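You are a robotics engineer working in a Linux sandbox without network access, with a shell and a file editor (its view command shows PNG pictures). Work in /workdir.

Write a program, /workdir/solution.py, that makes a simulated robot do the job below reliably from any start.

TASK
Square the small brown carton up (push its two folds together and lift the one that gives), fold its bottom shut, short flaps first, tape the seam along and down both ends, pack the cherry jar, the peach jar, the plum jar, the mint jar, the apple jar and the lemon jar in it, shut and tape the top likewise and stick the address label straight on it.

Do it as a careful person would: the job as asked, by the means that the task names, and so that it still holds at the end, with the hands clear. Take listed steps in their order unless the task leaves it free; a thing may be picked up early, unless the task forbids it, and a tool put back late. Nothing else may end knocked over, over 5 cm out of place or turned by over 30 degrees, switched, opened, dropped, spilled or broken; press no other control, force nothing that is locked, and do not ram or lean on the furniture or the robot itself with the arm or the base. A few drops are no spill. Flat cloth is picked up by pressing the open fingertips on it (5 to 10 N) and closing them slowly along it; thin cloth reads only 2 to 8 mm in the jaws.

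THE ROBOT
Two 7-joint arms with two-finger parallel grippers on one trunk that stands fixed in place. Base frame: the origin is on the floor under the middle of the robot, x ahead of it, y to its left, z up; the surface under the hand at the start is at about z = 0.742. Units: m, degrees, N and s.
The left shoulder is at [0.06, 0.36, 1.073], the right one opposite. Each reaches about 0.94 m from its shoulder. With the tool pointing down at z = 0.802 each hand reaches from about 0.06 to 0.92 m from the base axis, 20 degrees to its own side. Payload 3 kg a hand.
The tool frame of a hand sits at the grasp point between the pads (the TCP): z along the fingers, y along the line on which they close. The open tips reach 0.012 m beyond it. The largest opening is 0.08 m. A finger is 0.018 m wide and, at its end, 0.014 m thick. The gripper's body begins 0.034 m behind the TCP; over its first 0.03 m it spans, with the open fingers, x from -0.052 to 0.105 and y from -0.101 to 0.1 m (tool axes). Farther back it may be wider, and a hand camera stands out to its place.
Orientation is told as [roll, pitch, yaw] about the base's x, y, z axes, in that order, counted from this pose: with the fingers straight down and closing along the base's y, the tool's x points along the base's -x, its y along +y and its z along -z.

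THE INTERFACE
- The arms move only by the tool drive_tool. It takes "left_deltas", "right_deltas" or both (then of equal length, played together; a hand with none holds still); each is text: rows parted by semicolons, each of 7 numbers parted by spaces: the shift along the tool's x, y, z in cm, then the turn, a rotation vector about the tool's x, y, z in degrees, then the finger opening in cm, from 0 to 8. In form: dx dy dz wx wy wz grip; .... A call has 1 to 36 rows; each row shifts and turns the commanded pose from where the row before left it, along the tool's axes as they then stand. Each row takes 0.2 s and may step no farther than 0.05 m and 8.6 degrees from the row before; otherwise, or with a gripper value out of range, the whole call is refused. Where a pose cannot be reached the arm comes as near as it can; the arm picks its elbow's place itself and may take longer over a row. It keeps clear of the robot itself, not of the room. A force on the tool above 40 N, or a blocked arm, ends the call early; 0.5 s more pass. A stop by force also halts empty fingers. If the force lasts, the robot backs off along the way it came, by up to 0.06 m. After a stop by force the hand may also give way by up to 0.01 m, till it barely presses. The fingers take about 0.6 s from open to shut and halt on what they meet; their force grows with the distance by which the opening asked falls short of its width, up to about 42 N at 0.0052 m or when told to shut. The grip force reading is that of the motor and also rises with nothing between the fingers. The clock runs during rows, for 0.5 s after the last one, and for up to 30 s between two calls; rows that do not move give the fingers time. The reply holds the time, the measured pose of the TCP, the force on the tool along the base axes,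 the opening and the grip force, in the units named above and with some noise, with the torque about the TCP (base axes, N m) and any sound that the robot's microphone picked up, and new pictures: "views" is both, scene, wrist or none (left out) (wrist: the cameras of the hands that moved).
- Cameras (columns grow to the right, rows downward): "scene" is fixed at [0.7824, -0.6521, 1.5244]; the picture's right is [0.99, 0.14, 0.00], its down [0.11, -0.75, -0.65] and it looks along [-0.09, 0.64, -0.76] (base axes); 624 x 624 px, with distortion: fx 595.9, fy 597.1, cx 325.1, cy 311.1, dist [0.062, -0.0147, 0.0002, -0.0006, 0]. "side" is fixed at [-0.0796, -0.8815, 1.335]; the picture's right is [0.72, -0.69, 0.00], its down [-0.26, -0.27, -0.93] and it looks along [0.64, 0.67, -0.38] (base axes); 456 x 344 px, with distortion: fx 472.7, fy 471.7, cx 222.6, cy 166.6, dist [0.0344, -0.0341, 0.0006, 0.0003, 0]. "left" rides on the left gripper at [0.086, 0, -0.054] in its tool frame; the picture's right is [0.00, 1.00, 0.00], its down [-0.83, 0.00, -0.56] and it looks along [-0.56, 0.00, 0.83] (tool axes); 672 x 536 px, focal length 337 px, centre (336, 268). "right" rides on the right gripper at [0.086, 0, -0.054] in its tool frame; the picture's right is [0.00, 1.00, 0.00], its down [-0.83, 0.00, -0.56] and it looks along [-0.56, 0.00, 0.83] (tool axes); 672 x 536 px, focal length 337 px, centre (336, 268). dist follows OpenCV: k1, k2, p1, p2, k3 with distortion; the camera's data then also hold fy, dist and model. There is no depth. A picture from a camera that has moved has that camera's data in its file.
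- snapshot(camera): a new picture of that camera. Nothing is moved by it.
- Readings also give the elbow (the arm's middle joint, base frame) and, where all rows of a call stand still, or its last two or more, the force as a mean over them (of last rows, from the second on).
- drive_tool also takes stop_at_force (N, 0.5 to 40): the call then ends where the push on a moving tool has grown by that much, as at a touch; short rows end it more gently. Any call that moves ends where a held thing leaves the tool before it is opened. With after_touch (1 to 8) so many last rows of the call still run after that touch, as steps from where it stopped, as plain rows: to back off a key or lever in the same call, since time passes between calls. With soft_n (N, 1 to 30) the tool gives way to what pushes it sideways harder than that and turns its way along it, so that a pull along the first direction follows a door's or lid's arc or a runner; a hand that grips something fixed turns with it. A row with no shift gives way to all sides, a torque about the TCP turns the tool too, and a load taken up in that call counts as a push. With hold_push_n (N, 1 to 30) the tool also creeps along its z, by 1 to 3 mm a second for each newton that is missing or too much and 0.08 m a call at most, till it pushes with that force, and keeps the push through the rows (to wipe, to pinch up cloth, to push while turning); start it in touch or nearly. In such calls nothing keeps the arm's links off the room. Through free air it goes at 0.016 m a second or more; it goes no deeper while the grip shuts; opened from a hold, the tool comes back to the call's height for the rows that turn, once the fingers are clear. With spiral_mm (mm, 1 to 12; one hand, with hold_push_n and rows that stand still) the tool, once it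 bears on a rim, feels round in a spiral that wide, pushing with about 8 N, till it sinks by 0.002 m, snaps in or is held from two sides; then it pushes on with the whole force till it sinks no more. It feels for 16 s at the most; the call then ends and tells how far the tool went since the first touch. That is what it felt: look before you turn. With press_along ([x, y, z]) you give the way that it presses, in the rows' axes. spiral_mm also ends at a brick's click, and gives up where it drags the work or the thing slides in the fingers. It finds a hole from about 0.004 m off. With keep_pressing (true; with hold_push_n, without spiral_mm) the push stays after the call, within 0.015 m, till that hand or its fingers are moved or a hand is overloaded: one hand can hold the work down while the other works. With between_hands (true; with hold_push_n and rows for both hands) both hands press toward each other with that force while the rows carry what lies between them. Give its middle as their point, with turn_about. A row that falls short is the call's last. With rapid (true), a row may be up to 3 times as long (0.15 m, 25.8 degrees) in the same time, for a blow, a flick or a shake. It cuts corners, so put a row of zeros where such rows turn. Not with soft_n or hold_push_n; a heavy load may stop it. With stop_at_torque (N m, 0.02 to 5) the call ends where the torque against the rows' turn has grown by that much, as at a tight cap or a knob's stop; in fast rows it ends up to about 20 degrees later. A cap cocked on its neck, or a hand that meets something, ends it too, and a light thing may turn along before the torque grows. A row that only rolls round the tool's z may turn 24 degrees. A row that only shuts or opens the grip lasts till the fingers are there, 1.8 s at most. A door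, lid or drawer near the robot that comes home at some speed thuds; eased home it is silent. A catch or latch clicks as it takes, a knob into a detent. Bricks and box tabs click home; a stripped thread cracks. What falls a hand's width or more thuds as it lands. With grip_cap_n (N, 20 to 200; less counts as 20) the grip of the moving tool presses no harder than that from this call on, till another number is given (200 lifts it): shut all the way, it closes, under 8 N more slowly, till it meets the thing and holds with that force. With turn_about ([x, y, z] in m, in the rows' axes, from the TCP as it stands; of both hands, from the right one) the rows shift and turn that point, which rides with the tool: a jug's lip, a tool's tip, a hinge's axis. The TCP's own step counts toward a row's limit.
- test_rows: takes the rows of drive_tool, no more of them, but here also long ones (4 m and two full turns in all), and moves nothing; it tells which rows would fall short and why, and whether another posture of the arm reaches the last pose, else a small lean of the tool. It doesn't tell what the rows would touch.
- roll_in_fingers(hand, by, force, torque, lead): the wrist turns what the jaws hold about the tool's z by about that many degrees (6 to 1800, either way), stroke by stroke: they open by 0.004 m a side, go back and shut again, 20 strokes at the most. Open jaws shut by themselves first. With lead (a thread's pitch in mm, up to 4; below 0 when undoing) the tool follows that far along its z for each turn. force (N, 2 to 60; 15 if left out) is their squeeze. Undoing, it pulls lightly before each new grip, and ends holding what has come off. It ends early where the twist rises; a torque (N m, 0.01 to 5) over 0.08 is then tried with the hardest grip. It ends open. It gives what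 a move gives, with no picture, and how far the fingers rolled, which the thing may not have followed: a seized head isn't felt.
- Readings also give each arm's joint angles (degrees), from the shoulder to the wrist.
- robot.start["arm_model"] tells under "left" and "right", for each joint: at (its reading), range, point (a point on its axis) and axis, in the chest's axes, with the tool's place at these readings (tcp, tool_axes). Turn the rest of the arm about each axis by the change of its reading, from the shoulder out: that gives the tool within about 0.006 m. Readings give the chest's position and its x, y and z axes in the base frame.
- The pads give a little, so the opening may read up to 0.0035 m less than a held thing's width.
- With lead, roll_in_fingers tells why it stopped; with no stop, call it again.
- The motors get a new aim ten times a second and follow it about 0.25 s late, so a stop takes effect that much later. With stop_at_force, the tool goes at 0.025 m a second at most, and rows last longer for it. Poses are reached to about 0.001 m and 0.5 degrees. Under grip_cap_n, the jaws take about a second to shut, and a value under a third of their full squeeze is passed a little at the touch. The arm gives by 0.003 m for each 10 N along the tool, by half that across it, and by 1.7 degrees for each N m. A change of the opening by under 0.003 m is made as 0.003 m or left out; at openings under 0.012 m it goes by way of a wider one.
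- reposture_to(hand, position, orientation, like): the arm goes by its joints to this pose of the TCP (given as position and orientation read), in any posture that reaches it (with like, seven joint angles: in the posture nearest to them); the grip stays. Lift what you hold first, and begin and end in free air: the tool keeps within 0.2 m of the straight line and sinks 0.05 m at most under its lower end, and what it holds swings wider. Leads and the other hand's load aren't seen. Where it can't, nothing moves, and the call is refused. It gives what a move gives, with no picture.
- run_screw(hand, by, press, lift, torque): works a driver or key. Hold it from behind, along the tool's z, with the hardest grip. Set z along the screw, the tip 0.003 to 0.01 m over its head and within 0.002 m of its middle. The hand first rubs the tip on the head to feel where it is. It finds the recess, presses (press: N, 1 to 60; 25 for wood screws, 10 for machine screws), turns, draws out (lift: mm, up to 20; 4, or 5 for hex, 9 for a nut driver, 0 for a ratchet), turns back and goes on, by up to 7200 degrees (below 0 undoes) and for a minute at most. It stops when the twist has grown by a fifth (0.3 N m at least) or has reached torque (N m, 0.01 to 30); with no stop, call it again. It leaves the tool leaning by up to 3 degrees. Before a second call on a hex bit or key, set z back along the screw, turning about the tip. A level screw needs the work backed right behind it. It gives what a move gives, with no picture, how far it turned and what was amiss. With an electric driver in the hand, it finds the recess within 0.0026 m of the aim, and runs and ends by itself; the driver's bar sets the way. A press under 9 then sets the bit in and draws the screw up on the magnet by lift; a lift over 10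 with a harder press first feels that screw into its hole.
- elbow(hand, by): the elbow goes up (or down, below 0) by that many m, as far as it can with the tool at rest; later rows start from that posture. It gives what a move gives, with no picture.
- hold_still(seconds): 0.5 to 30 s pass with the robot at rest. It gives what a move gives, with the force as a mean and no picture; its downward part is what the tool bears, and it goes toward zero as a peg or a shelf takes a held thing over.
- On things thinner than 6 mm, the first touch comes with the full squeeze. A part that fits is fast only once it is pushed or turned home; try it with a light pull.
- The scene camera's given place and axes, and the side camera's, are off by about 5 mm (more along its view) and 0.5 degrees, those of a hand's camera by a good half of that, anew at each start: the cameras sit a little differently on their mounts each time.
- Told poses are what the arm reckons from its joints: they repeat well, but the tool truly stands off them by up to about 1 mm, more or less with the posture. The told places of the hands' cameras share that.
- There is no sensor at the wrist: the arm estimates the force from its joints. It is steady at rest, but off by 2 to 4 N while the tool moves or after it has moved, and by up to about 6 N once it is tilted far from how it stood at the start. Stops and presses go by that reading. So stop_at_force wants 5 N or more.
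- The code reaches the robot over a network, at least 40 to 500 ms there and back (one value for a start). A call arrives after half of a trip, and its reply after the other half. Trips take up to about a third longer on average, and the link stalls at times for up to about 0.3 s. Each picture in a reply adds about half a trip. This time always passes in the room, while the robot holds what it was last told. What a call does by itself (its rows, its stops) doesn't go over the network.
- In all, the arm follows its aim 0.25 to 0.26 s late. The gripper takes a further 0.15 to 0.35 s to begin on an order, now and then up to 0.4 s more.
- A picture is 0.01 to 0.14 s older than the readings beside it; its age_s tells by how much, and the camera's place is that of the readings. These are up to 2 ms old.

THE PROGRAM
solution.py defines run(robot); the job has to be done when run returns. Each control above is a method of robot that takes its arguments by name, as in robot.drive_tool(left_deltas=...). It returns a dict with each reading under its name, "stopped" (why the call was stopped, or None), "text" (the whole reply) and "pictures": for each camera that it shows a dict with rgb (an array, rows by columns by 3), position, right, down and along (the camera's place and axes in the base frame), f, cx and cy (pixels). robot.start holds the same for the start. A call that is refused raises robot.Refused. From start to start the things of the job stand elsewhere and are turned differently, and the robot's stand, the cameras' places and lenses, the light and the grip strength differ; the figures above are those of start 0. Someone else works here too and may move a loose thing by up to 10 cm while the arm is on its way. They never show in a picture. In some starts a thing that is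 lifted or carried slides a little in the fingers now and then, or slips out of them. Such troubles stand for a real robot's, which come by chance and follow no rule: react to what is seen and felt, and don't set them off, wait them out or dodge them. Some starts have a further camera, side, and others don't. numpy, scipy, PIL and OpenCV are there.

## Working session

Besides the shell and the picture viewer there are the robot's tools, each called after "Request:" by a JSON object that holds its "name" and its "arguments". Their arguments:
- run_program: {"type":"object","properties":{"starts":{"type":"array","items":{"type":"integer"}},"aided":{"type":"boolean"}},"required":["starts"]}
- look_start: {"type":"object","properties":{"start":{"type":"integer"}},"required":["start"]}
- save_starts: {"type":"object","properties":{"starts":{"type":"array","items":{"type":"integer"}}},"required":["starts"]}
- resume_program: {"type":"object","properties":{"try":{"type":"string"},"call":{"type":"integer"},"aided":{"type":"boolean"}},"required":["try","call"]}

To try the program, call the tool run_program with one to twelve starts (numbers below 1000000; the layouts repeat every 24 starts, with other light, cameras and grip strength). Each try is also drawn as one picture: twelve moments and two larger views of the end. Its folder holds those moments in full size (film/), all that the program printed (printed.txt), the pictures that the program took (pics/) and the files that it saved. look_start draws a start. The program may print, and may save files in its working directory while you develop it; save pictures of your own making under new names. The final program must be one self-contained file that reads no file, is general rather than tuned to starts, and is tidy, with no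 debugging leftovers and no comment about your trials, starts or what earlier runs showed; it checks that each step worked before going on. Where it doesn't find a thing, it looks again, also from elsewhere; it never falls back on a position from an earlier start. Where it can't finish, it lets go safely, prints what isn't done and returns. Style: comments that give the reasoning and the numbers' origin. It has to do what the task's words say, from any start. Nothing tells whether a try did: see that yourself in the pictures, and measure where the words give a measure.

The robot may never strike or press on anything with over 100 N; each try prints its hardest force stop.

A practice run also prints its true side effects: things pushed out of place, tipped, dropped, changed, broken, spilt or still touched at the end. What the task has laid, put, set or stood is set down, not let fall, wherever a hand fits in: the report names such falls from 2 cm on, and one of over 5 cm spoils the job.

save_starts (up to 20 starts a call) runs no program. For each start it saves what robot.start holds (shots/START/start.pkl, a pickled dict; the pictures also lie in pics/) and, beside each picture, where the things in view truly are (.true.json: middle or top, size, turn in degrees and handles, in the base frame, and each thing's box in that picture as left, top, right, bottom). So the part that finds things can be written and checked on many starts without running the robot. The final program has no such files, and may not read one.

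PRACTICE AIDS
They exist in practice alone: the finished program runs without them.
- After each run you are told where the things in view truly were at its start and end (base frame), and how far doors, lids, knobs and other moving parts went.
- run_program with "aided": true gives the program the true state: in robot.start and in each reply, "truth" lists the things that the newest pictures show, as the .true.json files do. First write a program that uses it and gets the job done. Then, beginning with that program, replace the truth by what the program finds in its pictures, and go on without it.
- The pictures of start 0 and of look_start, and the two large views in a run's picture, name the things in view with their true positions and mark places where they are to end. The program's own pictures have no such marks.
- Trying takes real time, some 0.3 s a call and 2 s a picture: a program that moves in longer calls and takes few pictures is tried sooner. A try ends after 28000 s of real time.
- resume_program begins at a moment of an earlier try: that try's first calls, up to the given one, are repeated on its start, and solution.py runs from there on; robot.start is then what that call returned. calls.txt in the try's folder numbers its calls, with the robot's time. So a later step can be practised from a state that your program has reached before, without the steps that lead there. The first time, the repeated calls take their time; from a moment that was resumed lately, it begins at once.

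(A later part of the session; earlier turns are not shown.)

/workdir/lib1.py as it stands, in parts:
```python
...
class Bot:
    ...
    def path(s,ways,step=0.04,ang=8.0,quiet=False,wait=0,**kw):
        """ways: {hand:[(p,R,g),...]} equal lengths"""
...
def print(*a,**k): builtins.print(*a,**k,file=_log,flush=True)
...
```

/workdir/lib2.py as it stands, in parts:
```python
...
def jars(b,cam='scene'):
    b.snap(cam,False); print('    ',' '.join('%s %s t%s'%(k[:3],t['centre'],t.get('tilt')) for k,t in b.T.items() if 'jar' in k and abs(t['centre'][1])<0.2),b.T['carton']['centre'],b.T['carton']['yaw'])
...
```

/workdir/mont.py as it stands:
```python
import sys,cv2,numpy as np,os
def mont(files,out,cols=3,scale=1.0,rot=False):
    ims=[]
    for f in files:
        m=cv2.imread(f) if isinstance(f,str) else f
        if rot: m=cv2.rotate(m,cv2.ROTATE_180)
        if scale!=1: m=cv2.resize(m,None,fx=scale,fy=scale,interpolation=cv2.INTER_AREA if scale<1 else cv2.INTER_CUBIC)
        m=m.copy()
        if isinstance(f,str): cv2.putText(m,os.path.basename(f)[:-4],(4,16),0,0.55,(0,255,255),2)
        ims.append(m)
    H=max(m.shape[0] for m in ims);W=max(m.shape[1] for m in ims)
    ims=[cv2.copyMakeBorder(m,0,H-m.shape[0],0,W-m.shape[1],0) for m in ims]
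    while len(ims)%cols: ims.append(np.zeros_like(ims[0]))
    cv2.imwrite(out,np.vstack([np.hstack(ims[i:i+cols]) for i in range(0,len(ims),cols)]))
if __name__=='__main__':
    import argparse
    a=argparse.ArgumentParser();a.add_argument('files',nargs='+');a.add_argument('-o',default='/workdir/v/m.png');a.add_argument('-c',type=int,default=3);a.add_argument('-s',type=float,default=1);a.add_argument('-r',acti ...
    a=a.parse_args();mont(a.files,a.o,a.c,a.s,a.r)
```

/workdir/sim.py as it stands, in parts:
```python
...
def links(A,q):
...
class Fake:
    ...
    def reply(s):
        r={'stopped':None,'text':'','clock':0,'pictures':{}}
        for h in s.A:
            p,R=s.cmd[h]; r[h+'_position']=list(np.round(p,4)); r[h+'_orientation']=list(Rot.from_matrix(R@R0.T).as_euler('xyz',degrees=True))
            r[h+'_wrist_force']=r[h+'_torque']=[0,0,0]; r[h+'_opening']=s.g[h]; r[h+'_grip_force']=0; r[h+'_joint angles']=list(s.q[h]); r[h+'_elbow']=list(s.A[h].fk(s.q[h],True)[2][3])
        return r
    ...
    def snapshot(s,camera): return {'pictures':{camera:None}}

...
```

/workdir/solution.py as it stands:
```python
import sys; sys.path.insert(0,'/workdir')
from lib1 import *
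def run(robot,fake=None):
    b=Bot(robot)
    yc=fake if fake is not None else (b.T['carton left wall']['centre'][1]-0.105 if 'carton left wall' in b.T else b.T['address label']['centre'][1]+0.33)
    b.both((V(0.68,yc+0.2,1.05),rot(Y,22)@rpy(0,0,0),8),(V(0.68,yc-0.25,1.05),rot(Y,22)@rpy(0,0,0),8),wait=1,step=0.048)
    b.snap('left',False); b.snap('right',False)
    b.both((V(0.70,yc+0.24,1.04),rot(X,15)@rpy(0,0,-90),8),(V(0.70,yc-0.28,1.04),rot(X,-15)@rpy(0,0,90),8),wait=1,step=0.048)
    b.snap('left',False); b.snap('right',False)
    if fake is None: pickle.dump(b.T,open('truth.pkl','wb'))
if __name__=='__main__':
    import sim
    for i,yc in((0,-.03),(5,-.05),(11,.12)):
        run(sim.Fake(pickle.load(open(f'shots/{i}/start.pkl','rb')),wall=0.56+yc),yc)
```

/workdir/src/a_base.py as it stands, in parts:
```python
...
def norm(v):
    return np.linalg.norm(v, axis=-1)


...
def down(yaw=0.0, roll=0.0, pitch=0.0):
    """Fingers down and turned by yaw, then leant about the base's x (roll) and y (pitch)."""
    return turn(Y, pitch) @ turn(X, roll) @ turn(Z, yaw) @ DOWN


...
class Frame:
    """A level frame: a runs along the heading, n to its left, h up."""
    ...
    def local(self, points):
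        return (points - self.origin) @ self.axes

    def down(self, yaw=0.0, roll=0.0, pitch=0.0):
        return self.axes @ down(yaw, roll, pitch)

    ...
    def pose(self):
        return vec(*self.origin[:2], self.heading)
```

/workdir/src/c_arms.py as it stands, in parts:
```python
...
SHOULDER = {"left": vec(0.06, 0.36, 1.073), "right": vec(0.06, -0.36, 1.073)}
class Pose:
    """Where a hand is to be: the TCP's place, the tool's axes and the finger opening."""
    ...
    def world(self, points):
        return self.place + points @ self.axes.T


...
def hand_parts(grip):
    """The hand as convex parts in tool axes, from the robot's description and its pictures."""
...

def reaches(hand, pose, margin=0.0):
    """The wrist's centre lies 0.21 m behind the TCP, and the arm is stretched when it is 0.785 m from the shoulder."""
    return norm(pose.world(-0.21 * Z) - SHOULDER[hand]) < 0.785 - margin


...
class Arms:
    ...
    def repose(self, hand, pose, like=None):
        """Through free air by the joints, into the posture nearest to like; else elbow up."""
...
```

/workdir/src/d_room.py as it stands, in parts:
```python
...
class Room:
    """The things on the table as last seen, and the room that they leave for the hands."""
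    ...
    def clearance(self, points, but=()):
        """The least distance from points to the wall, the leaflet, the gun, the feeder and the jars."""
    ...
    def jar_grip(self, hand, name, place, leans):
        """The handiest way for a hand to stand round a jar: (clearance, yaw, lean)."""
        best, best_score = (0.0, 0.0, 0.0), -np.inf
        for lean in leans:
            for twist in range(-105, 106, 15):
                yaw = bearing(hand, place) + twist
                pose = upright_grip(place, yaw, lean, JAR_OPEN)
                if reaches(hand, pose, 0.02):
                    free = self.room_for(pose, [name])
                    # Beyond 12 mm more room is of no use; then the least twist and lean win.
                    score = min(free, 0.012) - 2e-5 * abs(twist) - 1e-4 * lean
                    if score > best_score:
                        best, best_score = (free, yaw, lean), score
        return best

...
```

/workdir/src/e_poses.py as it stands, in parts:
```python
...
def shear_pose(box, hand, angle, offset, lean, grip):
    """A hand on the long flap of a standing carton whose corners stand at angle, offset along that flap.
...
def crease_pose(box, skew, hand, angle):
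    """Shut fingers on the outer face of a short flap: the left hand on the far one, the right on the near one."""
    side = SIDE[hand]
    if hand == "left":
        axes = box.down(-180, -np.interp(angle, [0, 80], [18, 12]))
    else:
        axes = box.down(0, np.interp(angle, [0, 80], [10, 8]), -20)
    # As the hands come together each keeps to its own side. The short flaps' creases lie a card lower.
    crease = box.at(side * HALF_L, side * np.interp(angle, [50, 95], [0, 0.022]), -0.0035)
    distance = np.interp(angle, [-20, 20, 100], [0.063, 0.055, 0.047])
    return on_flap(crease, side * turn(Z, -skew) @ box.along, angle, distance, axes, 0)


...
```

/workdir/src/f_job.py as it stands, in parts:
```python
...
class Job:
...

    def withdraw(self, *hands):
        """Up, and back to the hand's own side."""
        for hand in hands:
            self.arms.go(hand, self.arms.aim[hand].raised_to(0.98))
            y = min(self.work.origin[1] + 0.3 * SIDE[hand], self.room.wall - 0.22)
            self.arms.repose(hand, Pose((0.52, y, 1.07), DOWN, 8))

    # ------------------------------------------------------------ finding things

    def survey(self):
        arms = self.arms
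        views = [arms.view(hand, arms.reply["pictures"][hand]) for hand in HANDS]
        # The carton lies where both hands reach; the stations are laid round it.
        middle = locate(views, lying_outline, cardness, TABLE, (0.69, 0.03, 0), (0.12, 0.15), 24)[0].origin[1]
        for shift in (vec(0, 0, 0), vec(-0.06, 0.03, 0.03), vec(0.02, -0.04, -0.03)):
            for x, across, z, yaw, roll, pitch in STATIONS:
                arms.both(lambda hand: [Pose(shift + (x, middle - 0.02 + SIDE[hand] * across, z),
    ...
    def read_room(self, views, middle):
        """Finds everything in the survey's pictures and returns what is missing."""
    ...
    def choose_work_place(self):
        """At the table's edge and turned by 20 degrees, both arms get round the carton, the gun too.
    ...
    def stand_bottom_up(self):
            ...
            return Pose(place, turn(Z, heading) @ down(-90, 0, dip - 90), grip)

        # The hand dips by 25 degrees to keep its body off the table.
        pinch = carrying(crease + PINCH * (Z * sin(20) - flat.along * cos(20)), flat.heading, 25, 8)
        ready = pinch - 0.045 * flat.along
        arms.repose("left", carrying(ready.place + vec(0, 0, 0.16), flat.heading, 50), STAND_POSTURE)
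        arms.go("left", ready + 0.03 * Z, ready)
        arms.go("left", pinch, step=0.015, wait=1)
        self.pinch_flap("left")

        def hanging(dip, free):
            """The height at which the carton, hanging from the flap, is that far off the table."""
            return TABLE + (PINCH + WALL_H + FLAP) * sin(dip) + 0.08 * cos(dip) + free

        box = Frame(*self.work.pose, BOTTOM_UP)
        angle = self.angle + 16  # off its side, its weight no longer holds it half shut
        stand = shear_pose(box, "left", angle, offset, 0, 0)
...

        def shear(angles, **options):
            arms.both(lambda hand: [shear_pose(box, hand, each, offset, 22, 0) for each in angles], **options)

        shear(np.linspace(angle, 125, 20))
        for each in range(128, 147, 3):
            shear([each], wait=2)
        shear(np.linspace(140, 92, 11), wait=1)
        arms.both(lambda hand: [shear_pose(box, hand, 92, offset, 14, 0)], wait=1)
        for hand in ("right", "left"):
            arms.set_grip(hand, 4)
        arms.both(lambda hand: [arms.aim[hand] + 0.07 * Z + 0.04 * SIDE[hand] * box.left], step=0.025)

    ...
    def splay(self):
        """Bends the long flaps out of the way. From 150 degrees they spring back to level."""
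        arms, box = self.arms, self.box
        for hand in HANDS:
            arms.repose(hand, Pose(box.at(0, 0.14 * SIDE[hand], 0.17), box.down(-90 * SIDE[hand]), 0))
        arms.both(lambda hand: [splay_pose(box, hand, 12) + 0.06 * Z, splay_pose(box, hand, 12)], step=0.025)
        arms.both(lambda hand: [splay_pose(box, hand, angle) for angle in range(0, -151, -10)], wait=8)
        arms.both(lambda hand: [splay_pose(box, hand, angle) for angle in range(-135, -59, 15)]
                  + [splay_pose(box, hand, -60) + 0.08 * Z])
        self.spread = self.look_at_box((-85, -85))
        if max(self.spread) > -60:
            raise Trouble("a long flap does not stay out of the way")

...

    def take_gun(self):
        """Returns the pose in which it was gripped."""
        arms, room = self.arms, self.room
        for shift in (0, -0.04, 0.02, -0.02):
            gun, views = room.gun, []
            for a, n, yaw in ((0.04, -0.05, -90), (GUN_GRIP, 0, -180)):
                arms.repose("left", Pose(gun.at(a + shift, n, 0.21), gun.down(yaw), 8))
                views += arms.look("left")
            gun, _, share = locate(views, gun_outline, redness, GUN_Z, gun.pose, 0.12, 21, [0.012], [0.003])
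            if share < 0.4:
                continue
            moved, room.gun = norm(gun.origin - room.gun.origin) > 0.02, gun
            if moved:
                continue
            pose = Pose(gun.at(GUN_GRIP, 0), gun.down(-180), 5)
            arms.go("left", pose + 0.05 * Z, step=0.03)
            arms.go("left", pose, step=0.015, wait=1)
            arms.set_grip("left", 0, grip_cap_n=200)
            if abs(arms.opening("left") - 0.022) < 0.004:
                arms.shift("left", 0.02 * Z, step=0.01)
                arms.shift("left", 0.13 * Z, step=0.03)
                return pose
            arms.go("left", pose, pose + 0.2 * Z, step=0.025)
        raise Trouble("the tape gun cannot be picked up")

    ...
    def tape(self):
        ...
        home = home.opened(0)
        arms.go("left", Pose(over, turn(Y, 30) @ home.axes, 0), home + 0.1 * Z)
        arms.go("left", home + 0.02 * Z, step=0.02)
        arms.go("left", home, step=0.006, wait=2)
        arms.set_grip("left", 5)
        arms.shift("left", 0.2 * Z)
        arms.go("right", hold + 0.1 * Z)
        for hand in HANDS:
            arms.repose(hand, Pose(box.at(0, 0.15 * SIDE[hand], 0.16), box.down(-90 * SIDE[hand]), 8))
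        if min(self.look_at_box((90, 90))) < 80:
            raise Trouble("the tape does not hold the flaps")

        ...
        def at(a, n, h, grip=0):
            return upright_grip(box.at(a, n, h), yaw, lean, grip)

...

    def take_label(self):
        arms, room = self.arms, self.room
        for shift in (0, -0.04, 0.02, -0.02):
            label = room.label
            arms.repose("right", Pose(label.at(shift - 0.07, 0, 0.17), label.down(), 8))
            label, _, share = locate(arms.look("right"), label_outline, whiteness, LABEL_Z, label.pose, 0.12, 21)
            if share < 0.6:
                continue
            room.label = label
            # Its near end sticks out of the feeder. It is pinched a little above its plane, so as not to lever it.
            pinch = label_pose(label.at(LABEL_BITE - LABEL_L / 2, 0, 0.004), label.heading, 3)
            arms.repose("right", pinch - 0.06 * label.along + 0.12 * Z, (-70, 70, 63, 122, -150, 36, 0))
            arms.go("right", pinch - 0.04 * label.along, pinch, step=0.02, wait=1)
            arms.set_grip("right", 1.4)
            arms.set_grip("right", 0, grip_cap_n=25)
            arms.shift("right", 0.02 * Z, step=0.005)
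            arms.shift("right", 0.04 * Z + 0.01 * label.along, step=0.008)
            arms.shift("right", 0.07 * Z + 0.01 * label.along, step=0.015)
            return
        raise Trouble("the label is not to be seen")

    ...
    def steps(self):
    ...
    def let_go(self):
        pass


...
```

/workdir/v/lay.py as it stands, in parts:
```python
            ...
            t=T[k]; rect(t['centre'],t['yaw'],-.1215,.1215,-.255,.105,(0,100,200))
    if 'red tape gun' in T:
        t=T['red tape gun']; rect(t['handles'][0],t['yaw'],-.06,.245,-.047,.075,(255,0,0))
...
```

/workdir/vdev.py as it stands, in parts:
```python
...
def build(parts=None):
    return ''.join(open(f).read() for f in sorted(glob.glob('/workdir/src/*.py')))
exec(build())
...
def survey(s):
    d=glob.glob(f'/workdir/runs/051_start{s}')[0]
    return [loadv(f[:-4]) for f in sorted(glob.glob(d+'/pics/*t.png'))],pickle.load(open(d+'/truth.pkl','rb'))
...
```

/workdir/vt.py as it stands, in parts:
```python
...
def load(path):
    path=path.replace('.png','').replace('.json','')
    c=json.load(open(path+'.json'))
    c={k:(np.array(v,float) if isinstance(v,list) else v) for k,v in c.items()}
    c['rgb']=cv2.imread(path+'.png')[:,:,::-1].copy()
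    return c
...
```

```bash
cd /workdir; cat > devtail.py <<'E'


# ================================================================ DEV
import sys, pickle, os, traceback, glob
np.set_printoptions(precision=4, suppress=True, linewidth=250)
_log = open("log.txt", "w")
def log(*a): print(*a, file=_log, flush=True)
def _pack(o):
    if isinstance(o, Frame): return ("F", *o.pose, o.origin[2])
    if isinstance(o, Pose): return ("P", o.place, o.axes, o.grip)
    if isinstance(o, dict): return {k: _pack(v) for k, v in o.items() if k not in ("robot", "pictures", "truth", "arms", "room")}
    return o
def _unpack(o):
    if isinstance(o, tuple) and o and isinstance(o[0], str): return {"F": Frame, "P": Pose}[o[0]](*o[1:])
    if isinstance(o, dict): return {k: _unpack(v) for k, v in o.items()}
    return o
def _where():
    f = sys._getframe(2); out = []
    while f and len(out) < 2:
        if isinstance(f.f_locals.get("self"), Job) and f.f_code.co_name[0] != "<": out.append("%s:%d" % (f.f_code.co_name, f.f_lineno))
        f = f.f_back
    return " ".join(out[:1])
class Proxy:
    def __init__(s, r): s.r, s.start, s.Refused, s.n, s.T, s.job, s.hist = r, r.start, r.Refused, 0, {}, None, []; s.truth(r.start)
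    def truth(s, rep):
        for t in rep.get("truth", []): s.T[t["name"].replace("small brown ", "")] = dict(t, n=s.n)
    def __getattr__(s, name):
        def call(**k):
            s.n += 1; w = _where(); rep = getattr(s.r, name)(**k); s.truth(rep)
            if name == "snapshot":
                if k["camera"] in HANDS: s.hist.append((s.n, k["camera"], {a: b for a, b in s.job.arms.reply.items() if a not in ("pictures", "truth")}, dict(s.T)))
                return rep
            hands = [k["hand"]] if "hand" in k else [h for h in HANDS if h + "_deltas" in k]
            line = "%d %s %s" % (s.n, w, "RP" if name == "reposture_to" else "")
            for h in hands:
                p = np.array(rep[h + "_position"]); lag = (p - (np.array(k["position"]) if "position" in k else s.job.arms.aim[h].place)) * 1000
                line += " |%s %.3f,%.3f,%.3f lag %.1f,%.1f,%.1f F %.0f,%.0f,%.0f g%.1f q%s" % (h[0], *p, *lag, *rep[h + "_wrist_force"], rep[h + "_opening"] * 1000, ",".join("%.0f" % q for q in rep[h + "_joint angles"]))
            log(line, *[l for l in rep["text"].split("\n") if "heard" in l or "short by" in l], "STOP " + rep["stopped"] if rep["stopped"] else "")
            return rep
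        return call
    def state(s, snap=True):
        if not s.T: return ""
        if snap: s.snapshot(camera="scene")
        T = s.T; out = "TRUTH"
        if "carton left wall" in T and "carton right wall" in T:
            l, r = (np.array(T["carton %s wall" % k]["centre"]) for k in ("left", "right")); c = (l + r) / 2
            out += " box %.4f %.4f %.4f psi %.1f age %d" % (*c, (np.degrees(np.arctan2(*(l - r)[1::-1])) + 90) % 180 - 90, s.n - min(T["carton %s wall" % k]["n"] for k in ("left", "right")))
        if "carton" in T: out += " ctn %s y%s t%s" % (T["carton"]["centre"], T["carton"]["yaw"], T["carton"]["tilt"])
        out += " " + " ".join("".join(w[:2] for w in k.split()[1:3]) + " %.0f" % t["now"] for k, t in T.items() if "now" in t and t["n"] > s.n - 4)
        return out
    def things(s):
        return " ".join("%s %s%s" % (k[:5], ",".join("%.3f" % v for v in t.get("handles", [t["centre"]])[0]), " y%s t%s" % (t["yaw"], t["tilt"]) if "jar" not in k or t["tilt"] > 2 else "") for k, t in s.T.items() if "carton" not in k and "feeder" not in k and "centre" in t)
_locate = locate
def locate(views, shape, *a, **k):
    F, extra, share = _locate(views, shape, *a, **k)
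    log("  LOC %s %s %.4f %.4f %.1f" % (_where(), shape.__name__, *F.pose), np.round(extra, 3 if "gun" in shape.__name__ else 1), "share %.2f" % share)
    if "top" in shape.__name__ or "lying" in shape.__name__: log("     ", PROXY.state(PROXY.n > 8))
    return F, extra, share
_notice = Room.notice_jars
def _notice2(self, *a, **k):
    seen = _notice(self, *a, **k)
    log("  JARS", *["%s %s" % (n[:3], ",".join("%.1f" % v for v in (self.jars[n][:2] - PROXY.T[n + " jar"]["centre"][:2]) * 1000) if n + " jar" in PROXY.T else self.jars[n][:2]) for n in seen])
    return seen
Room.notice_jars = _notice2
def run(robot):
    global PROXY
    P = PROXY = Proxy(robot); first = 0
    if RESUME:
        ck = pickle.load(open(glob.glob("/workdir/runs/%s/ck%d.pkl" % RESUME)[0], "rb")); first = RESUME[1]; P.n = ck["n"]; P.T = ck["T"]; P.start = ck["arms"]["reply"]
    job = P.job = Job(P)
    if RESUME:
        for o, k in ((job, "job"), (job.arms, "arms"), (job.room, "room")): o.__dict__.update(_unpack(ck[k]))
    try:
        for i, (name, step) in enumerate(job.steps()):
            if i < first: continue
            pickle.dump(dict(job=_pack(job.__dict__), arms=_pack(job.arms.__dict__), room=_pack(job.room.__dict__), n=P.n, T=P.T), open("ck%d.pkl" % i, "wb"))
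            if i > LAST: break
            log("== STEP %d %s (call %d, t %.0f)" % (i, name, P.n, job.arms.reply["clock"]))
            step()
            log("   ", P.state()); log("   ", P.things())
            if i == 0: log("    room", job.room.front, job.room.right, job.room.wall, "work", job.work.pose, "mounts", *job.arms.mounts.values(), "jars", *["%s %s" % (n[:3], p[:2]) for n, p in job.room.jars.items()])
        log("== END OK t %.0f" % job.arms.reply["clock"])
    except (Trouble, robot.Refused) as e:
        log("== TROUBLE", e, [f.name + ":%d" % f.lineno for f in traceback.extract_tb(e.__traceback__)][1:]); log("   ", P.state()); log("   ", P.things())
        if LET_GO: job.let_go()
    except Exception:
        log("== CRASH", traceback.format_exc())
    pickle.dump(P.hist, open("hist.pkl", "wb"))
E
cat > mk <<'E'
#!/usr/bin/env python3
"""mk final | mk LAST [folder step]"""
import sys,glob,pickle
src=''.join(open(f).read() for f in sorted(glob.glob('/workdir/src/*.py')))
if sys.argv[1]!='final':
    res=(sys.argv[2],int(sys.argv[3])) if len(sys.argv)>3 else None
    src+=open('/workdir/devtail.py').read()+f'\nLAST={int(sys.argv[1])}\nRESUME={res}\nLET_GO=False\n'
    if res: print('resume call',pickle.load(open('/workdir/runs/%s/ck%d.pkl'%res,'rb'))['n'])
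compile(src,'solution.py','exec'); open('/workdir/solution.py','w').write(src)
E
chmod +x mk
cat > fake.py <<'E'
"""offline kinematic run of the whole job on a surveyed layout. fake.py [-v] layouts..."""
import sys,os,glob,pickle,numpy as np
import sim
G={'__name__':'sol'}
exec(compile(''.join(open(f).read() for f in sorted(glob.glob('/workdir/src/*.py'))),'sol','exec'),G)
globals().update({k:v for k,v in G.items() if k[0]!='_'})
def unpack(o):
    if isinstance(o,tuple) and o and isinstance(o[0],str): return {"F":Frame,"P":Pose}[o[0]](*o[1:])
    if isinstance(o,dict): return {k:unpack(v) for k,v in o.items()}
    return o
def stack():
    f=sys._getframe(); out=[]
    while f:
        if isinstance(f.f_locals.get('self'),Job) and f.f_code.co_name[0]!='<': out.append(f)
        f=f.f_back
    return out
class F2(sim.Fake):
    Refused=KeyError
    def measure(s,m):
        st=stack(); names=[f.f_code.co_name for f in st]; s.extra=sim.GUN if any('home' in f.f_locals for f in st) and s.g['left']<0.01 else None
        super().measure(m); room=s.job.room
        but=[f.f_locals['name'] for f in st if 'name' in f.f_locals]
        for h in s.A:
            L,p,R,_=sim.links(s.A[h],s.q[h]); H=np.vstack(hand_parts(s.g[h]*100)[2 if 'take_gun' in names or 'tape' in names or 'take_label' in names else 0:])@R.T+p
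            low=L[L[:,2]-L[:,3]<1.0]
            e=min([room.clearance(H,but)]+[room.clearance(l[None,:3],but)-l[3] for l in low])
            m[h[0]+'env']=min(m.get(h[0]+'env',9),e)
    def say(s,m,tag):
        f=stack()[0]; lim=dict(arms=.008,wall=.01,lim=.005,q4=.035,q6=.004,z=.008,env=.003)
        bad=['%s %d'%(k,v*1000) for k,v in m.items() if (k in lim and v<lim[k]) or (k not in lim and k[0] in tag[:2] and v<lim[k[1:]])]
        if bad or 'FAIL' in tag or s.verbose:
            print('  %s:%d'%(f.f_code.co_name,f.f_lineno),tag,*(bad if not s.verbose else ['%s %d'%(k,v*1000) for k,v in m.items() if k in('arms','wall','lenv','renv')]+['!']*bool(bad)+bad),*[h[0]+str(np.round(s.q[h]).astype(int).tolist()).replace(' ','') for h in s.A if h[0] in tag[:2]])
def go(i,verbose=False,steps=range(1,12)):
    ck=unpack(pickle.load(open(f'/workdir/v/lay{i}.pkl','rb')))
    r=F2(wall=ck['room']['wall'],q={'left':[5,8,0,112,0,50,-85],'right':[15,8,0,112,0,50,-75]}); r.verbose=verbose
    job=r.job=Job(r); job.__dict__.update(ck['job']); job.room.__dict__.update(ck['room']); job.choose_work_place()
    A=job.arms
    A.look=lambda *h,**k:[]; job.holds_jar=lambda h:True
    job.room.notice_jars=lambda *a,**k:list(job.room.jars)
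    def fl(views,angle,spread): job.angle=angle; return True
    job.find_lying=fl; job.find_box=lambda v,f,*a,**k:list(f)
    G['locate']=lambda views,shape,feat,z,near,*a,**k:(Frame(*near,z),[],1.0)
    def opening(h):
        n=stack()[0].f_code.co_name if stack() else ''
        return {'pinch_flap':0.0034,'take_gun':0.022}.get(n,r.g[h])
    A.opening=opening
    note=A.note
    def note2(*a,**k): note(*a,**k); A.sounds='rip snap'
    A.note=note2
    def feel(pose_at,start,way):
        c=-0.12 if start<-0.1 else 0.12 if start>0.1 else 0.013
        A.go('left',pose_at(start),pose_at(c)); return c
    job.feel=feel
    lag=A.lag; A.lag=lambda h,*a:np.array([0,0,0.0025])
    print('LAYOUT',i,'work',job.work.pose.round(3),'flat',job.flat.pose.round(3),'wall %.3f'%job.room.wall,'gun',job.room.gun.pose.round(3),'label',job.room.label.pose.round(3))
    j0=dict(job.room.jars)
    for k,(name,step) in enumerate(job.steps()):
        if k==0 or k>max(steps): continue
        r.verbose=verbose and k in steps
        try: step()
        except Trouble as e: print('  TROUBLE',name,e); break
        if k==1: print('   parked',*['%s %.2f,%.2f>%.2f,%.2f'%(n[:2],*j0[n][:2],*p[:2]) for n,p in job.room.jars.items() if norm(p-j0[n])>0.001])
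    return job
if __name__=='__main__':
    a=sys.argv[1:]; v='-v' in a; st=range(1,12)
    for x in a:
        if x.startswith('s'): st=eval('['+x[1:]+']')
    for i in a:
        if i.isdigit(): go(int(i),v,st)
E
cat > v/t.py <<'E'
import sys; sys.path.insert(0,'/workdir')
from vdev import *
import sim,time
exec(open('/workdir/devtail.py').read().split('def _unpack')[0].replace('open("log.txt", "w")','None'))
for s in range(24,36):
    V,T=survey(s); t0=time.time()
    job=Job(sim.Fake())
    mid=locate(V[:2], lying_outline, cardness, TABLE, (0.69, 0.03, 0), (0.12, 0.15), 24)[0].origin[1]
    miss=job.read_room(V,mid); r=job.room
    if s==32: r.leaflet=Frame(0.86,0.05,0,TABLE)
    g=T['red tape gun']
    print(s,miss,'%.3f'%mid,job.flat.pose.round(3),'gun err',((r.gun.origin-g['handles'][0])*1000).round()[:2],round(r.gun.heading-g['yaw'],1),r.leaflet.pose.round(3),round(r.front,3),round(r.right,3),round(r.wall,3),'%.1fs'%(time.time()-t0))
    r.front=0.545
    pickle.dump(dict(job=_pack(job.__dict__),room=_pack(r.__dict__)),open(f'v/lay{s-24}.pkl','wb'))
E
python3 v/t.py
```

```text
24 [] -0.031 [ 0.71  -0.031 -0.016] gun err [-1. -1.] -1.2 [ 0.879 -0.032  0.041] 0.546 -0.479 0.537 1.4s
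25 [] 0.096 [ 0.658  0.096 13.249] gun err [-2. -1.] -1.4 [ 0.866  0.144 -2.194] 0.546 -0.33 0.684 1.5s
26 [] 0.034 [0.646 0.033 1.122] gun err [-2. -0.] -0.6 [0.882 0.02  0.144] 0.546 -0.424 0.584 1.4sTraceback (most recent call last):
  File "/workdir/v/t.py", line 11, in <module>
    g=T['red tape gun']
      ~^^^^^^^^^^^^^^^^
KeyError: 'red tape gun'
```

```bash
cd /workdir; sed -i "s/g=T\['red tape gun'\]/g=T.get('red tape gun',{'handles':[r.gun.origin],'yaw':r.gun.heading})/" v/t.py; python3 v/t.py | tail -9; time python3 fake.py 0
```

```text
27 [] 0.006 [ 0.688  0.009 -7.443] gun err [0. 0.] 0.0 [0.869 0.001 2.004] 0.544 -0.403 0.588 1.5s
28 [] 0.038 [0.722 0.041 0.01 ] gun err [0. 0.] 0.0 [ 0.858  0.058 -0.21 ] 0.546 -0.376 0.634 1.5s
29 [] -0.045 [ 0.687 -0.045 12.438] gun err [0. 0.] 0.0 [ 0.858 -0.052 -1.811] 0.546 -0.477 0.535 1.5s
30 [] 0.103 [ 0.661  0.104 14.671] gun err [  3. -11.] 3.6 [ 0.881  0.119 -0.018] 0.546 -0.325 0.687 1.4s
31 [] 0.114 [ 0.732  0.115 -9.239] gun err [-1.  0.] -1.1 [ 0.879  0.117 -0.125] 0.546 -0.324 0.69 1.5s
32 [] 0.028 [ 0.669  0.025 -0.969] gun err [-2. -1.] -1.5 [0.86 0.05 0.  ] 0.544 -0.43 0.588 1.4s
33 [] 0.022 [ 0.645  0.024 -2.701] gun err [24. -9.] 0.8 [ 0.87   0.023 -2.243] 0.546 -0.422 0.588 1.4s
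34 [] 0.108 [ 0.681  0.114 16.013] gun err [-1.  0.] -0.1 [0.851 0.16  0.009] 0.546 -0.326 0.692 1.3s
35 [] 0.118 [ 0.71   0.119 -0.263] gun err [-1. -1.] -1.4 [0.881 0.117 0.266] 0.546 -0.328 0.684 1.5s
LAYOUT 0 work [ 0.613  0.02  20.   ] flat [ 0.71  -0.031 -0.016] wall 0.537 gun [0.669 0.314 8.761] label [ 0.759 -0.396 -0.129]
  set_aside:977 r rq6 1 r[-41,30,41,141,13,1,-68]
  set_aside:978 r rq6 -1 r[-38,33,39,140,12,-1,-69]
  set_aside:979 r rq6 -1 r[-38,33,39,140,12,-1,-69]
  set_aside:980 r rq6 1 r[-56,16,58,143,21,14,-69]
   parked ch 0.65,0.21>0.58,0.25 pe 0.74,0.18>0.58,0.36 pl 0.81,0.21>0.58,0.43 ap 0.67,-0.26>0.58,-0.25 le 0.90,-0.30>0.58,-0.32
  stand_bottom_up:1076 lr arms 7 l[15,3,15,136,16,32,37] r[27,14,-2,117,19,49,-8]
  stand_bottom_up:1078 r arms 7 r[27,14,-2,117,19,49,-8]
  stand_bottom_up:1078 l arms 7 l[15,3,15,136,16,32,37]
  pack:1287 l REPOST arms 2 l[22,4,0,126,0,50,-48]
  pack:1287 r REPOST arms 2 r[22,22,0,101,0,58,-88]
  fold_shut:1108 lr rq6 2 l[-3,44,29,90,-8,39,-138] r[8,11,27,145,-7,3,20]
  fold_shut:1109 lr rq6 3 l[3,40,25,106,-13,30,-128] r[19,29,12,127,-17,4,24]
  fold_shut:1110 lr rq6 3 l[-3,31,31,96,-6,46,-133] r[5,5,32,134,2,20,13]
real	0m15.588s
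user	0m15.739s
sys	0m0.040s
```

```bash
cd /workdir; python3 - <<'E'
p='/workdir/src/d_room.py'; s=open(p).read()
s=s.replace('''                if reaches(hand, pose, 0.02):''','''                # Close to the robot a hand that leans would line up with its forearm, where the wrist is singular.
                if reaches(hand, pose) and norm((pose.world(-0.21 * Z) - SHOULDER[hand])[:2]) > 0.45 + 0.004 * lean:''')
open(p,'w').write(s)
p='/workdir/src/c_arms.py'; s=open(p).read()
s=s.replace('''def reaches(hand, pose, margin=0.0):''','''def reaches(hand, pose):''').replace("< 0.785 - margin","< 0.77")
open(p,'w').write(s)
p='/workdir/src/f_job.py'; s=open(p).read()
s=s.replace('''    # ------------------------------------------------------------ finding things
''','''    def flank(self, grip=8):
        """Both hands over the standing carton's sides, cameras outward. The one nearer its middle goes first."""
        box = self.box
        for hand in sorted(HANDS, key=lambda hand: abs(box.local(self.arms.aim[hand].place)[1])):
            self.arms.repose(hand, Pose(box.at(0, 0.14 * SIDE[hand], 0.16), box.down(-90 * SIDE[hand]), grip))

    # ------------------------------------------------------------ finding things
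''')
s=s.replace('''        for hand in HANDS:
            arms.repose(hand, Pose(box.at(0, 0.14 * SIDE[hand], 0.17), box.down(-90 * SIDE[hand]), 0))
''','''        self.flank()
''')
s=s.replace('''        for hand in HANDS:
            arms.repose(hand, Pose(box.at(0, 0.15 * SIDE[hand], 0.16), box.down(-90 * SIDE[hand]), 8))
''','''        self.flank()
''')
s=s.replace('''        for hand in HANDS:
            self.arms.repose(hand, Pose(self.box.at(0, 0.15 * SIDE[hand], 0.16), self.box.down(-90 * SIDE[hand]), 8))
''','''        self.flank()
''')
s=s.replace("def flank(self, grip=8)","def flank(self)").replace("box.down(-90 * SIDE[hand]), grip))","box.down(-90 * SIDE[hand]), 8))")
s=s.replace("shear_pose(box, hand, 92, offset, 14, 0)","shear_pose(box, hand, 92, offset, 18, 0)")
open(p,'w').write(s)
E
python3 fake.py -v 0 s2,4,5 | cut -c1-150
```

```text
LAYOUT 0 work [ 0.613  0.02  20.   ] flat [ 0.71  -0.031 -0.016] wall 0.537 gun [0.669 0.314 8.761] label [ 0.759 -0.396 -0.129]
   parked ch 0.65,0.21>0.58,0.25 pe 0.74,0.18>0.58,0.36 pl 0.81,0.21>0.58,0.43 ap 0.67,-0.26>0.58,-0.25 le 0.90,-0.30>0.58,-0.34
  withdraw:782 r arms 175 wall 133 lenv 203 renv 163 r[-16,28,31,100,1,53,11]
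  withdraw:784 r REPOST arms 166 wall 133 lenv 203 renv 163 r[10,-14,0,134,0,60,10]
  stand_bottom_up:1052 l REPOST arms 110 wall 133 lenv 203 renv 261 l[35,11,3,122,-63,27,1]
  stand_bottom_up:1053 l arms 117 wall 165 lenv 166 renv 261 l[46,31,-1,120,-120,46,63]
  stand_bottom_up:1054 l arms 180 wall 236 lenv 157 renv 261 l[43,35,-3,113,-121,43,61]
  pinch_flap:1089 l arms 180 wall 241 lenv 157 renv 261 l[43,35,-3,113,-121,43,61]
  stand_bottom_up:1064 l arms 105 wall 157 lenv 166 renv 261 l[18,27,20,95,-10,59,-49]
  stand_bottom_up:1066 l arms 101 wall 133 lenv 228 renv 261 l[22,14,7,114,-2,53,51]
  stand_bottom_up:1067 l arms 159 wall 142 lenv 210 renv 261 l[22,15,7,115,-3,50,51]
  stand_bottom_up:1070 l arms 171 wall 120 lenv 162 renv 261 l[13,9,14,129,28,28,23]
  stand_bottom_up:1072 r REPOST arms 73 wall 120 lenv 162 renv 234 r[26,-1,-2,124,14,57,-4]
  stand_bottom_up:1073 r arms 60 wall 120 lenv 162 renv 183 r[28,6,0,128,17,45,-4]
  pinch_flap:1089 r arms 60 wall 120 lenv 162 renv 185 r[28,6,0,128,17,45,-4]
  stand_bottom_up:1079 lr arms 33 wall 114 lenv 162 renv 159 l[17,-1,18,143,34,23,26] r[24,21,-1,107,28,54,-15]
  stand_bottom_up:1081 lr arms 53 wall 114 lenv 199 renv 174 l[17,-1,19,143,34,23,27] r[24,22,-1,107,28,54,-14]
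  stand_bottom_up:1081 lr arms 59 wall 114 lenv 201 renv 176 l[17,-1,19,143,33,23,27] r[24,22,-1,106,28,54,-14]
  stand_bottom_up:1081 lr arms 64 wall 114 lenv 204 renv 178 l[18,-1,19,143,33,23,28] r[24,23,-1,105,28,54,-14]
  stand_bottom_up:1081 lr arms 68 wall 114 lenv 206 renv 180 l[18,-1,19,143,33,23,28] r[24,23,-1,104,28,54,-13]
  stand_bottom_up:1081 lr arms 72 wall 115 lenv 208 renv 182 l[18,-1,20,143,33,22,29] r[24,24,-1,104,28,54,-13]
  stand_bottom_up:1081 lr arms 66 wall 115 lenv 210 renv 183 l[18,-1,20,143,32,22,30] r[25,24,-1,103,28,54,-13]
  stand_bottom_up:1081 lr arms 59 wall 115 lenv 212 renv 185 l[18,-1,20,143,32,22,31] r[25,24,0,102,28,55,-12]
  stand_bottom_up:1082 lr arms 33 wall 114 lenv 174 renv 160 l[14,1,16,140,33,26,22] r[23,15,-1,117,29,51,-17]
  stand_bottom_up:1083 lr arms 23 wall 117 lenv 183 renv 169 l[15,2,16,138,24,28,30] r[25,14,-2,117,24,50,-13]
  stand_bottom_up:1085 r arms 23 wall 117 lenv 183 renv 169 r[25,14,-2,117,24,50,-13]
  stand_bottom_up:1085 l arms 23 wall 117 lenv 183 renv 169 l[15,2,16,138,24,28,30]
  stand_bottom_up:1086 lr arms 42 wall 94 lenv 198 renv 186 l[13,-11,13,140,24,40,29] r[22,9,-4,113,22,60,-13]
  fold_shut:1112 r REPOST arms 49 wall 107 lenv 257 renv 268 r[3,-14,35,139,21,32,0]
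  fold_shut:1113 l REPOST arms 51 wall 96 lenv 233 renv 299 l[-5,32,32,82,-4,58,-137]
  fold_shut:1114 lr arms 147 wall 95 lenv 179 renv 215 l[-4,38,31,89,-6,46,-138] r[1,-1,38,144,15,15,4]
  fold_shut:1115 lr arms 29 wall 97 lenv 144 renv 154 l[0,33,28,106,-10,37,-129] r[8,20,24,129,-17,12,23]
  fold_shut:1116 lr arms 30 wall 106 lenv 144 renv 154 l[-4,27,33,91,-4,55,-133] r[-1,-3,37,130,10,31,8]
  look_at_box:876 lr arms 52 wall 104 lenv 257 renv 268 l[0,2,23,118,-1,60,-46] r[-5,22,33,95,-13,67,-79]
  fold_shut:1123 lr arms 124 wall 85 lenv 166 renv 262 l[1,-15,12,141,42,44,-86] r[-5,25,37,98,-5,60,-79]
  fold_shut:1124 r arms 182 wall 85 lenv 166 renv 180 r[-3,33,33,103,-10,48,-78]
  fold_shut:1129 l arms 148 wall 87 lenv 97 renv 180 l[5,5,15,143,62,25,-107]
  fold_shut:1130 l arms 38 wall 104 lenv 105 renv 180 l[8,18,24,126,73,18,-108]
  fold_shut:1127 r arms 46 wall 130 lenv 119 renv 198 r[-6,28,35,102,-7,54,-81]
  fold_shut:1129 r arms 102 wall 130 lenv 119 renv 114 r[-18,44,38,92,6,56,-101]
  fold_shut:1130 r arms 44 wall 130 lenv 119 renv 131 r[-13,47,46,95,14,48,-98]
  fold_shut:1135 r arms 16 wall 130 lenv 119 renv 180 r[-3,59,44,69,1,80,-113]
  fold_shut:1138 l arms 30 wall 95 lenv 132 renv 194 l[1,-6,18,142,66,35,-104]
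  look_at_box:876 l arms 105 wall 97 lenv 206 renv 194 l[-2,2,26,118,-1,60,-46]
  take_gun:1150 l REPOST arms 105 wall 93 lenv 160 renv 194 l[8,25,0,98,0,57,-73]
  take_gun:1150 l REPOST arms 128 wall 78 lenv 112 renv 194 l[3,24,0,99,0,57,-168]
  take_gun:1159 l arms 116 wall 79 lenv 55 renv 194 l[3,38,0,102,0,40,-168]
  take_gun:1160 l arms 116 wall 82 lenv 5 renv 194 l[3,44,0,100,0,36,-168]
  take_gun:1161 l arms 116 wall 83 lenv 5 renv 194 l[3,44,0,100,0,36,-168]
  take_gun:1163 l arms 118 wall 82 lenv 15 renv 194 l[3,42,0,101,0,37,-168]
  take_gun:1164 l arms 116 wall 80 lenv 51 renv 194 l[3,29,0,101,0,50,-168]
  tape:1194 l arms 98 wall 72 lenv 120 renv 194 l[14,-27,15,155,127,58,-137]
  tape:1195 l arms 85 wall 86 lenv 249 renv 194 l[14,-2,22,147,141,62,-159]
  tape:1196 l arms 78 wall 115 lenv 237 renv 194 l[13,0,21,145,139,62,-158]
  tape:1198 l arms 74 wall 117 lenv 234 renv 194 l[13,1,21,144,138,62,-157]
  tape:1199 l arms 62 wall 110 lenv 240 renv 194 l[13,-5,21,144,137,59,-152]
  tape:1202 l arms 45 wall 108 lenv 275 renv 194 l[11,-4,18,138,130,58,-135]
  tape:1204 l arms 43 wall 110 lenv 273 renv 194 l[11,-3,18,138,130,58,-136]
  tape:1205 l arms 28 wall 110 lenv 263 renv 194 l[10,-1,17,135,127,59,-135]
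  tape:1208 r arms 19 wall 110 lenv 263 renv 140 r[-19,40,46,104,14,47,-100]
  tape:1211 l arms 24 wall 92 lenv 144 renv 140 l[3,38,9,87,104,63,-81]
  tape:1213 l arms 36 wall 91 lenv 114 renv 140 l[3,44,8,78,102,64,-78]
  tape:1214 l arms 55 wall 91 lenv 104 renv 140 l[3,45,8,79,102,64,-80]
  tape:1215 l arms 46 wall 91 lenv 90 renv 140 l[2,48,8,80,103,65,-83]
  tape:1217 l arms 46 wall 91 lenv 96 renv 140 l[3,45,8,83,104,65,-88]
  tape:1221 l arms 47 wall 91 lenv 92 renv 140 l[4,29,8,92,104,62,-101]
  tape:1222 l arms 64 wall 80 lenv 166 renv 140 l[1,-6,8,132,109,67,-131]
  tape:1225 l arms 143 wall 61 lenv 105 renv 140 l[2,33,1,102,-1,45,-167]
  tape:1226 l arms 222 wall 78 lenv 25 renv 140 l[2,42,1,101,-1,37,-167]
  tape:1227 l arms 221 wall 80 lenv 5 renv 140 l[3,44,1,100,-1,36,-167]
  tape:1228 l arms 222 wall 80 lenv 5 renv 140 l[3,44,1,100,-1,36,-167]
  tape:1229 l arms 224 wall 76 lenv 45 renv 140 l[2,25,1,99,-1,56,-167]
  tape:1230 r arms 235 wall 76 lenv 112 renv 166 r[-23,31,50,101,17,57,-97]
  flank:790 r REPOST arms 231 wall 76 lenv 112 renv 221 r[22,18,0,95,0,67,-88]
  flank:790 l REPOST arms 105 wall 76 lenv 112 renv 290 l[22,0,0,119,0,61,-48]
  look_at_box:876 lr arms 88 wall 107 lenv 291 renv 287 l[23,2,0,118,0,60,-47] r[23,18,0,96,0,66,-87]
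```

```bash
cd /workdir; sed -i 's/axes = box.down(0, np.interp(angle, \[0, 80\], \[10, 8\]), -20)/axes = box.down(0, np.interp(angle, [0, 80], [10, 8]), np.interp(angle, [0, 70], [-10, -20]))/' src/e_poses.py; (python3 fake.py 0 1 2 3 4 5 > v/f1.txt &  python3 fake.py 6 7 8 9 10 11 > v/f2.txt; wait); cat v/f1.txt v/f2.txt | cut -c1-190
```

```text
LAYOUT 0 work [ 0.613  0.02  20.   ] flat [ 0.71  -0.031 -0.016] wall 0.537 gun [0.669 0.314 8.761] label [ 0.759 -0.396 -0.129]
   parked ch 0.65,0.21>0.58,0.25 pe 0.74,0.18>0.58,0.36 pl 0.81,0.21>0.58,0.43 ap 0.67,-0.26>0.58,-0.25 le 0.90,-0.30>0.58,-0.34
  fold_shut:1115 lr rq6 3 l[3,40,25,106,-13,30,-128] r[18,29,13,127,-18,4,25]
  fold_shut:1116 lr rq6 3 l[-3,31,31,96,-6,46,-133] r[3,6,34,130,3,28,12]
LAYOUT 1 work [ 0.613  0.11  20.   ] flat [ 0.658  0.096 13.249] wall 0.684 gun [0.71  0.482 6.594] label [ 0.76  -0.247 -0.168]
  TROUBLE square the carton up no way to grip the lemon jar
LAYOUT 2 work [ 0.613  0.03  20.   ] flat [0.646 0.033 1.122] wall 0.584 gun [0.715 0.417 0.386] label [ 0.77  -0.335 -8.377]
   parked ch 0.60,0.32>0.58,0.39 pe 0.69,0.28>0.58,0.46
LAYOUT 3 work [ 0.613  0.02  20.   ] flat [ 0.688  0.009 -7.443] wall 0.588 gun [ 0.739  0.408 -3.576] label [ 0.729 -0.343 -5.28 ]
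  TROUBLE square the carton up no way to grip the apple jar
LAYOUT 4 work [ 0.613  0.02  20.   ] flat [0.722 0.041 0.01 ] wall 0.634 gun [ 0.724  0.443 -6.217] label [ 0.871 -0.242 -1.831]
   parked ch 0.62,0.31>0.58,0.25 pe 0.72,0.32>0.58,0.32 pl 0.80,0.33>0.58,0.39 mi 0.76,-0.18>0.58,-0.30 le 0.60,-0.17>0.58,-0.23
  fold_shut:1115 lr rq6 3 l[3,40,25,106,-13,30,-128] r[18,29,13,127,-18,4,25]
  fold_shut:1116 lr rq6 3 l[-3,31,31,96,-6,46,-133] r[3,6,34,130,3,28,12]
LAYOUT 5 work [ 0.613  0.02  20.   ] flat [ 0.687 -0.045 12.438] wall 0.535 gun [0.757 0.335 5.804] label [ 0.782 -0.393 -1.461]
   parked ch 0.71,0.18>0.58,0.39 pe 0.63,0.23>0.58,0.32 pl 0.86,0.21>0.65,0.33 ap 0.71,-0.26>0.58,-0.28 le 0.79,-0.29>0.58,-0.40
  fold_shut:1115 lr rq6 3 l[3,40,25,106,-13,30,-128] r[18,29,13,127,-18,4,25]
  fold_shut:1116 lr rq6 3 l[-3,31,31,96,-6,46,-133] r[3,6,34,130,3,28,12]
LAYOUT 6 work [ 0.613  0.12  20.   ] flat [ 0.661  0.104 14.671] wall 0.687 gun [ 0.683  0.505 12.558] label [ 0.736 -0.233  6.584]
  TROUBLE square the carton up no way to grip the mint jar
LAYOUT 7 work [ 0.613  0.1   20.   ] flat [ 0.732  0.115 -9.239] wall 0.690 gun [0.733 0.478 0.907] label [ 0.766 -0.25   2.627]
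  TROUBLE square the carton up no way to grip the mint jar
LAYOUT 8 work [ 0.613  0.02  20.   ] flat [ 0.669  0.025 -0.969] wall 0.588 gun [ 0.702  0.382 17.47 ] label [ 0.759 -0.347  0.101]
   parked ch 0.64,0.26>0.58,0.33 pe 0.72,0.28>0.58,0.40 pl 0.80,0.25>0.58,0.47 mi 0.63,-0.27>0.58,-0.23 le 0.82,-0.22>0.58,-0.30
  fold_shut:1115 lr rq6 3 l[3,40,25,106,-13,30,-128] r[18,29,13,127,-18,4,25]
  fold_shut:1116 lr rq6 3 l[-3,31,31,96,-6,46,-133] r[3,6,34,130,3,28,12]
LAYOUT 9 work [ 0.613  0.02  20.   ] flat [ 0.645  0.024 -2.701] wall 0.588 gun [0.693 0.403 2.783] label [ 0.752 -0.347  1.087]
   parked ch 0.59,0.27>0.58,0.33 pe 0.66,0.27>0.58,0.40 mi 0.65,-0.22>0.58,-0.36
  fold_shut:1115 lr rq6 3 l[3,40,25,106,-13,30,-128] r[18,29,13,127,-18,4,25]
  fold_shut:1116 lr rq6 3 l[-3,31,31,96,-6,46,-133] r[3,6,34,130,3,28,12]
LAYOUT 10 work [ 0.613  0.02  20.   ] flat [ 0.681  0.114 16.013] wall 0.692 gun [0.644 0.466 1.914] label [ 0.871 -0.215 26.718]
   parked ch 0.61,0.36>0.58,0.52 pe 0.69,0.35>0.62,0.58 mi 0.61,-0.12>0.58,-0.23 le 0.77,-0.12>0.62,-0.29
  fold_shut:1115 lr rq6 3 l[3,40,25,106,-13,30,-128] r[18,29,13,127,-18,4,25]
  fold_shut:1116 lr rq6 3 l[-3,31,31,96,-6,46,-133] r[3,6,34,130,3,28,12]
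LAYOUT 11 work [ 0.613  0.11  20.   ] flat [ 0.71   0.119 -0.263] wall 0.684 gun [0.669 0.464 8.583] label [ 0.76  -0.246  0.263]
   parked ch 0.63,0.36>0.58,0.40 pe 0.71,0.35>0.58,0.50 pl 0.83,0.36>0.58,0.57 mi 0.59,-0.13>0.58,-0.14 ap 0.79,-0.09>0.58,-0.26
```

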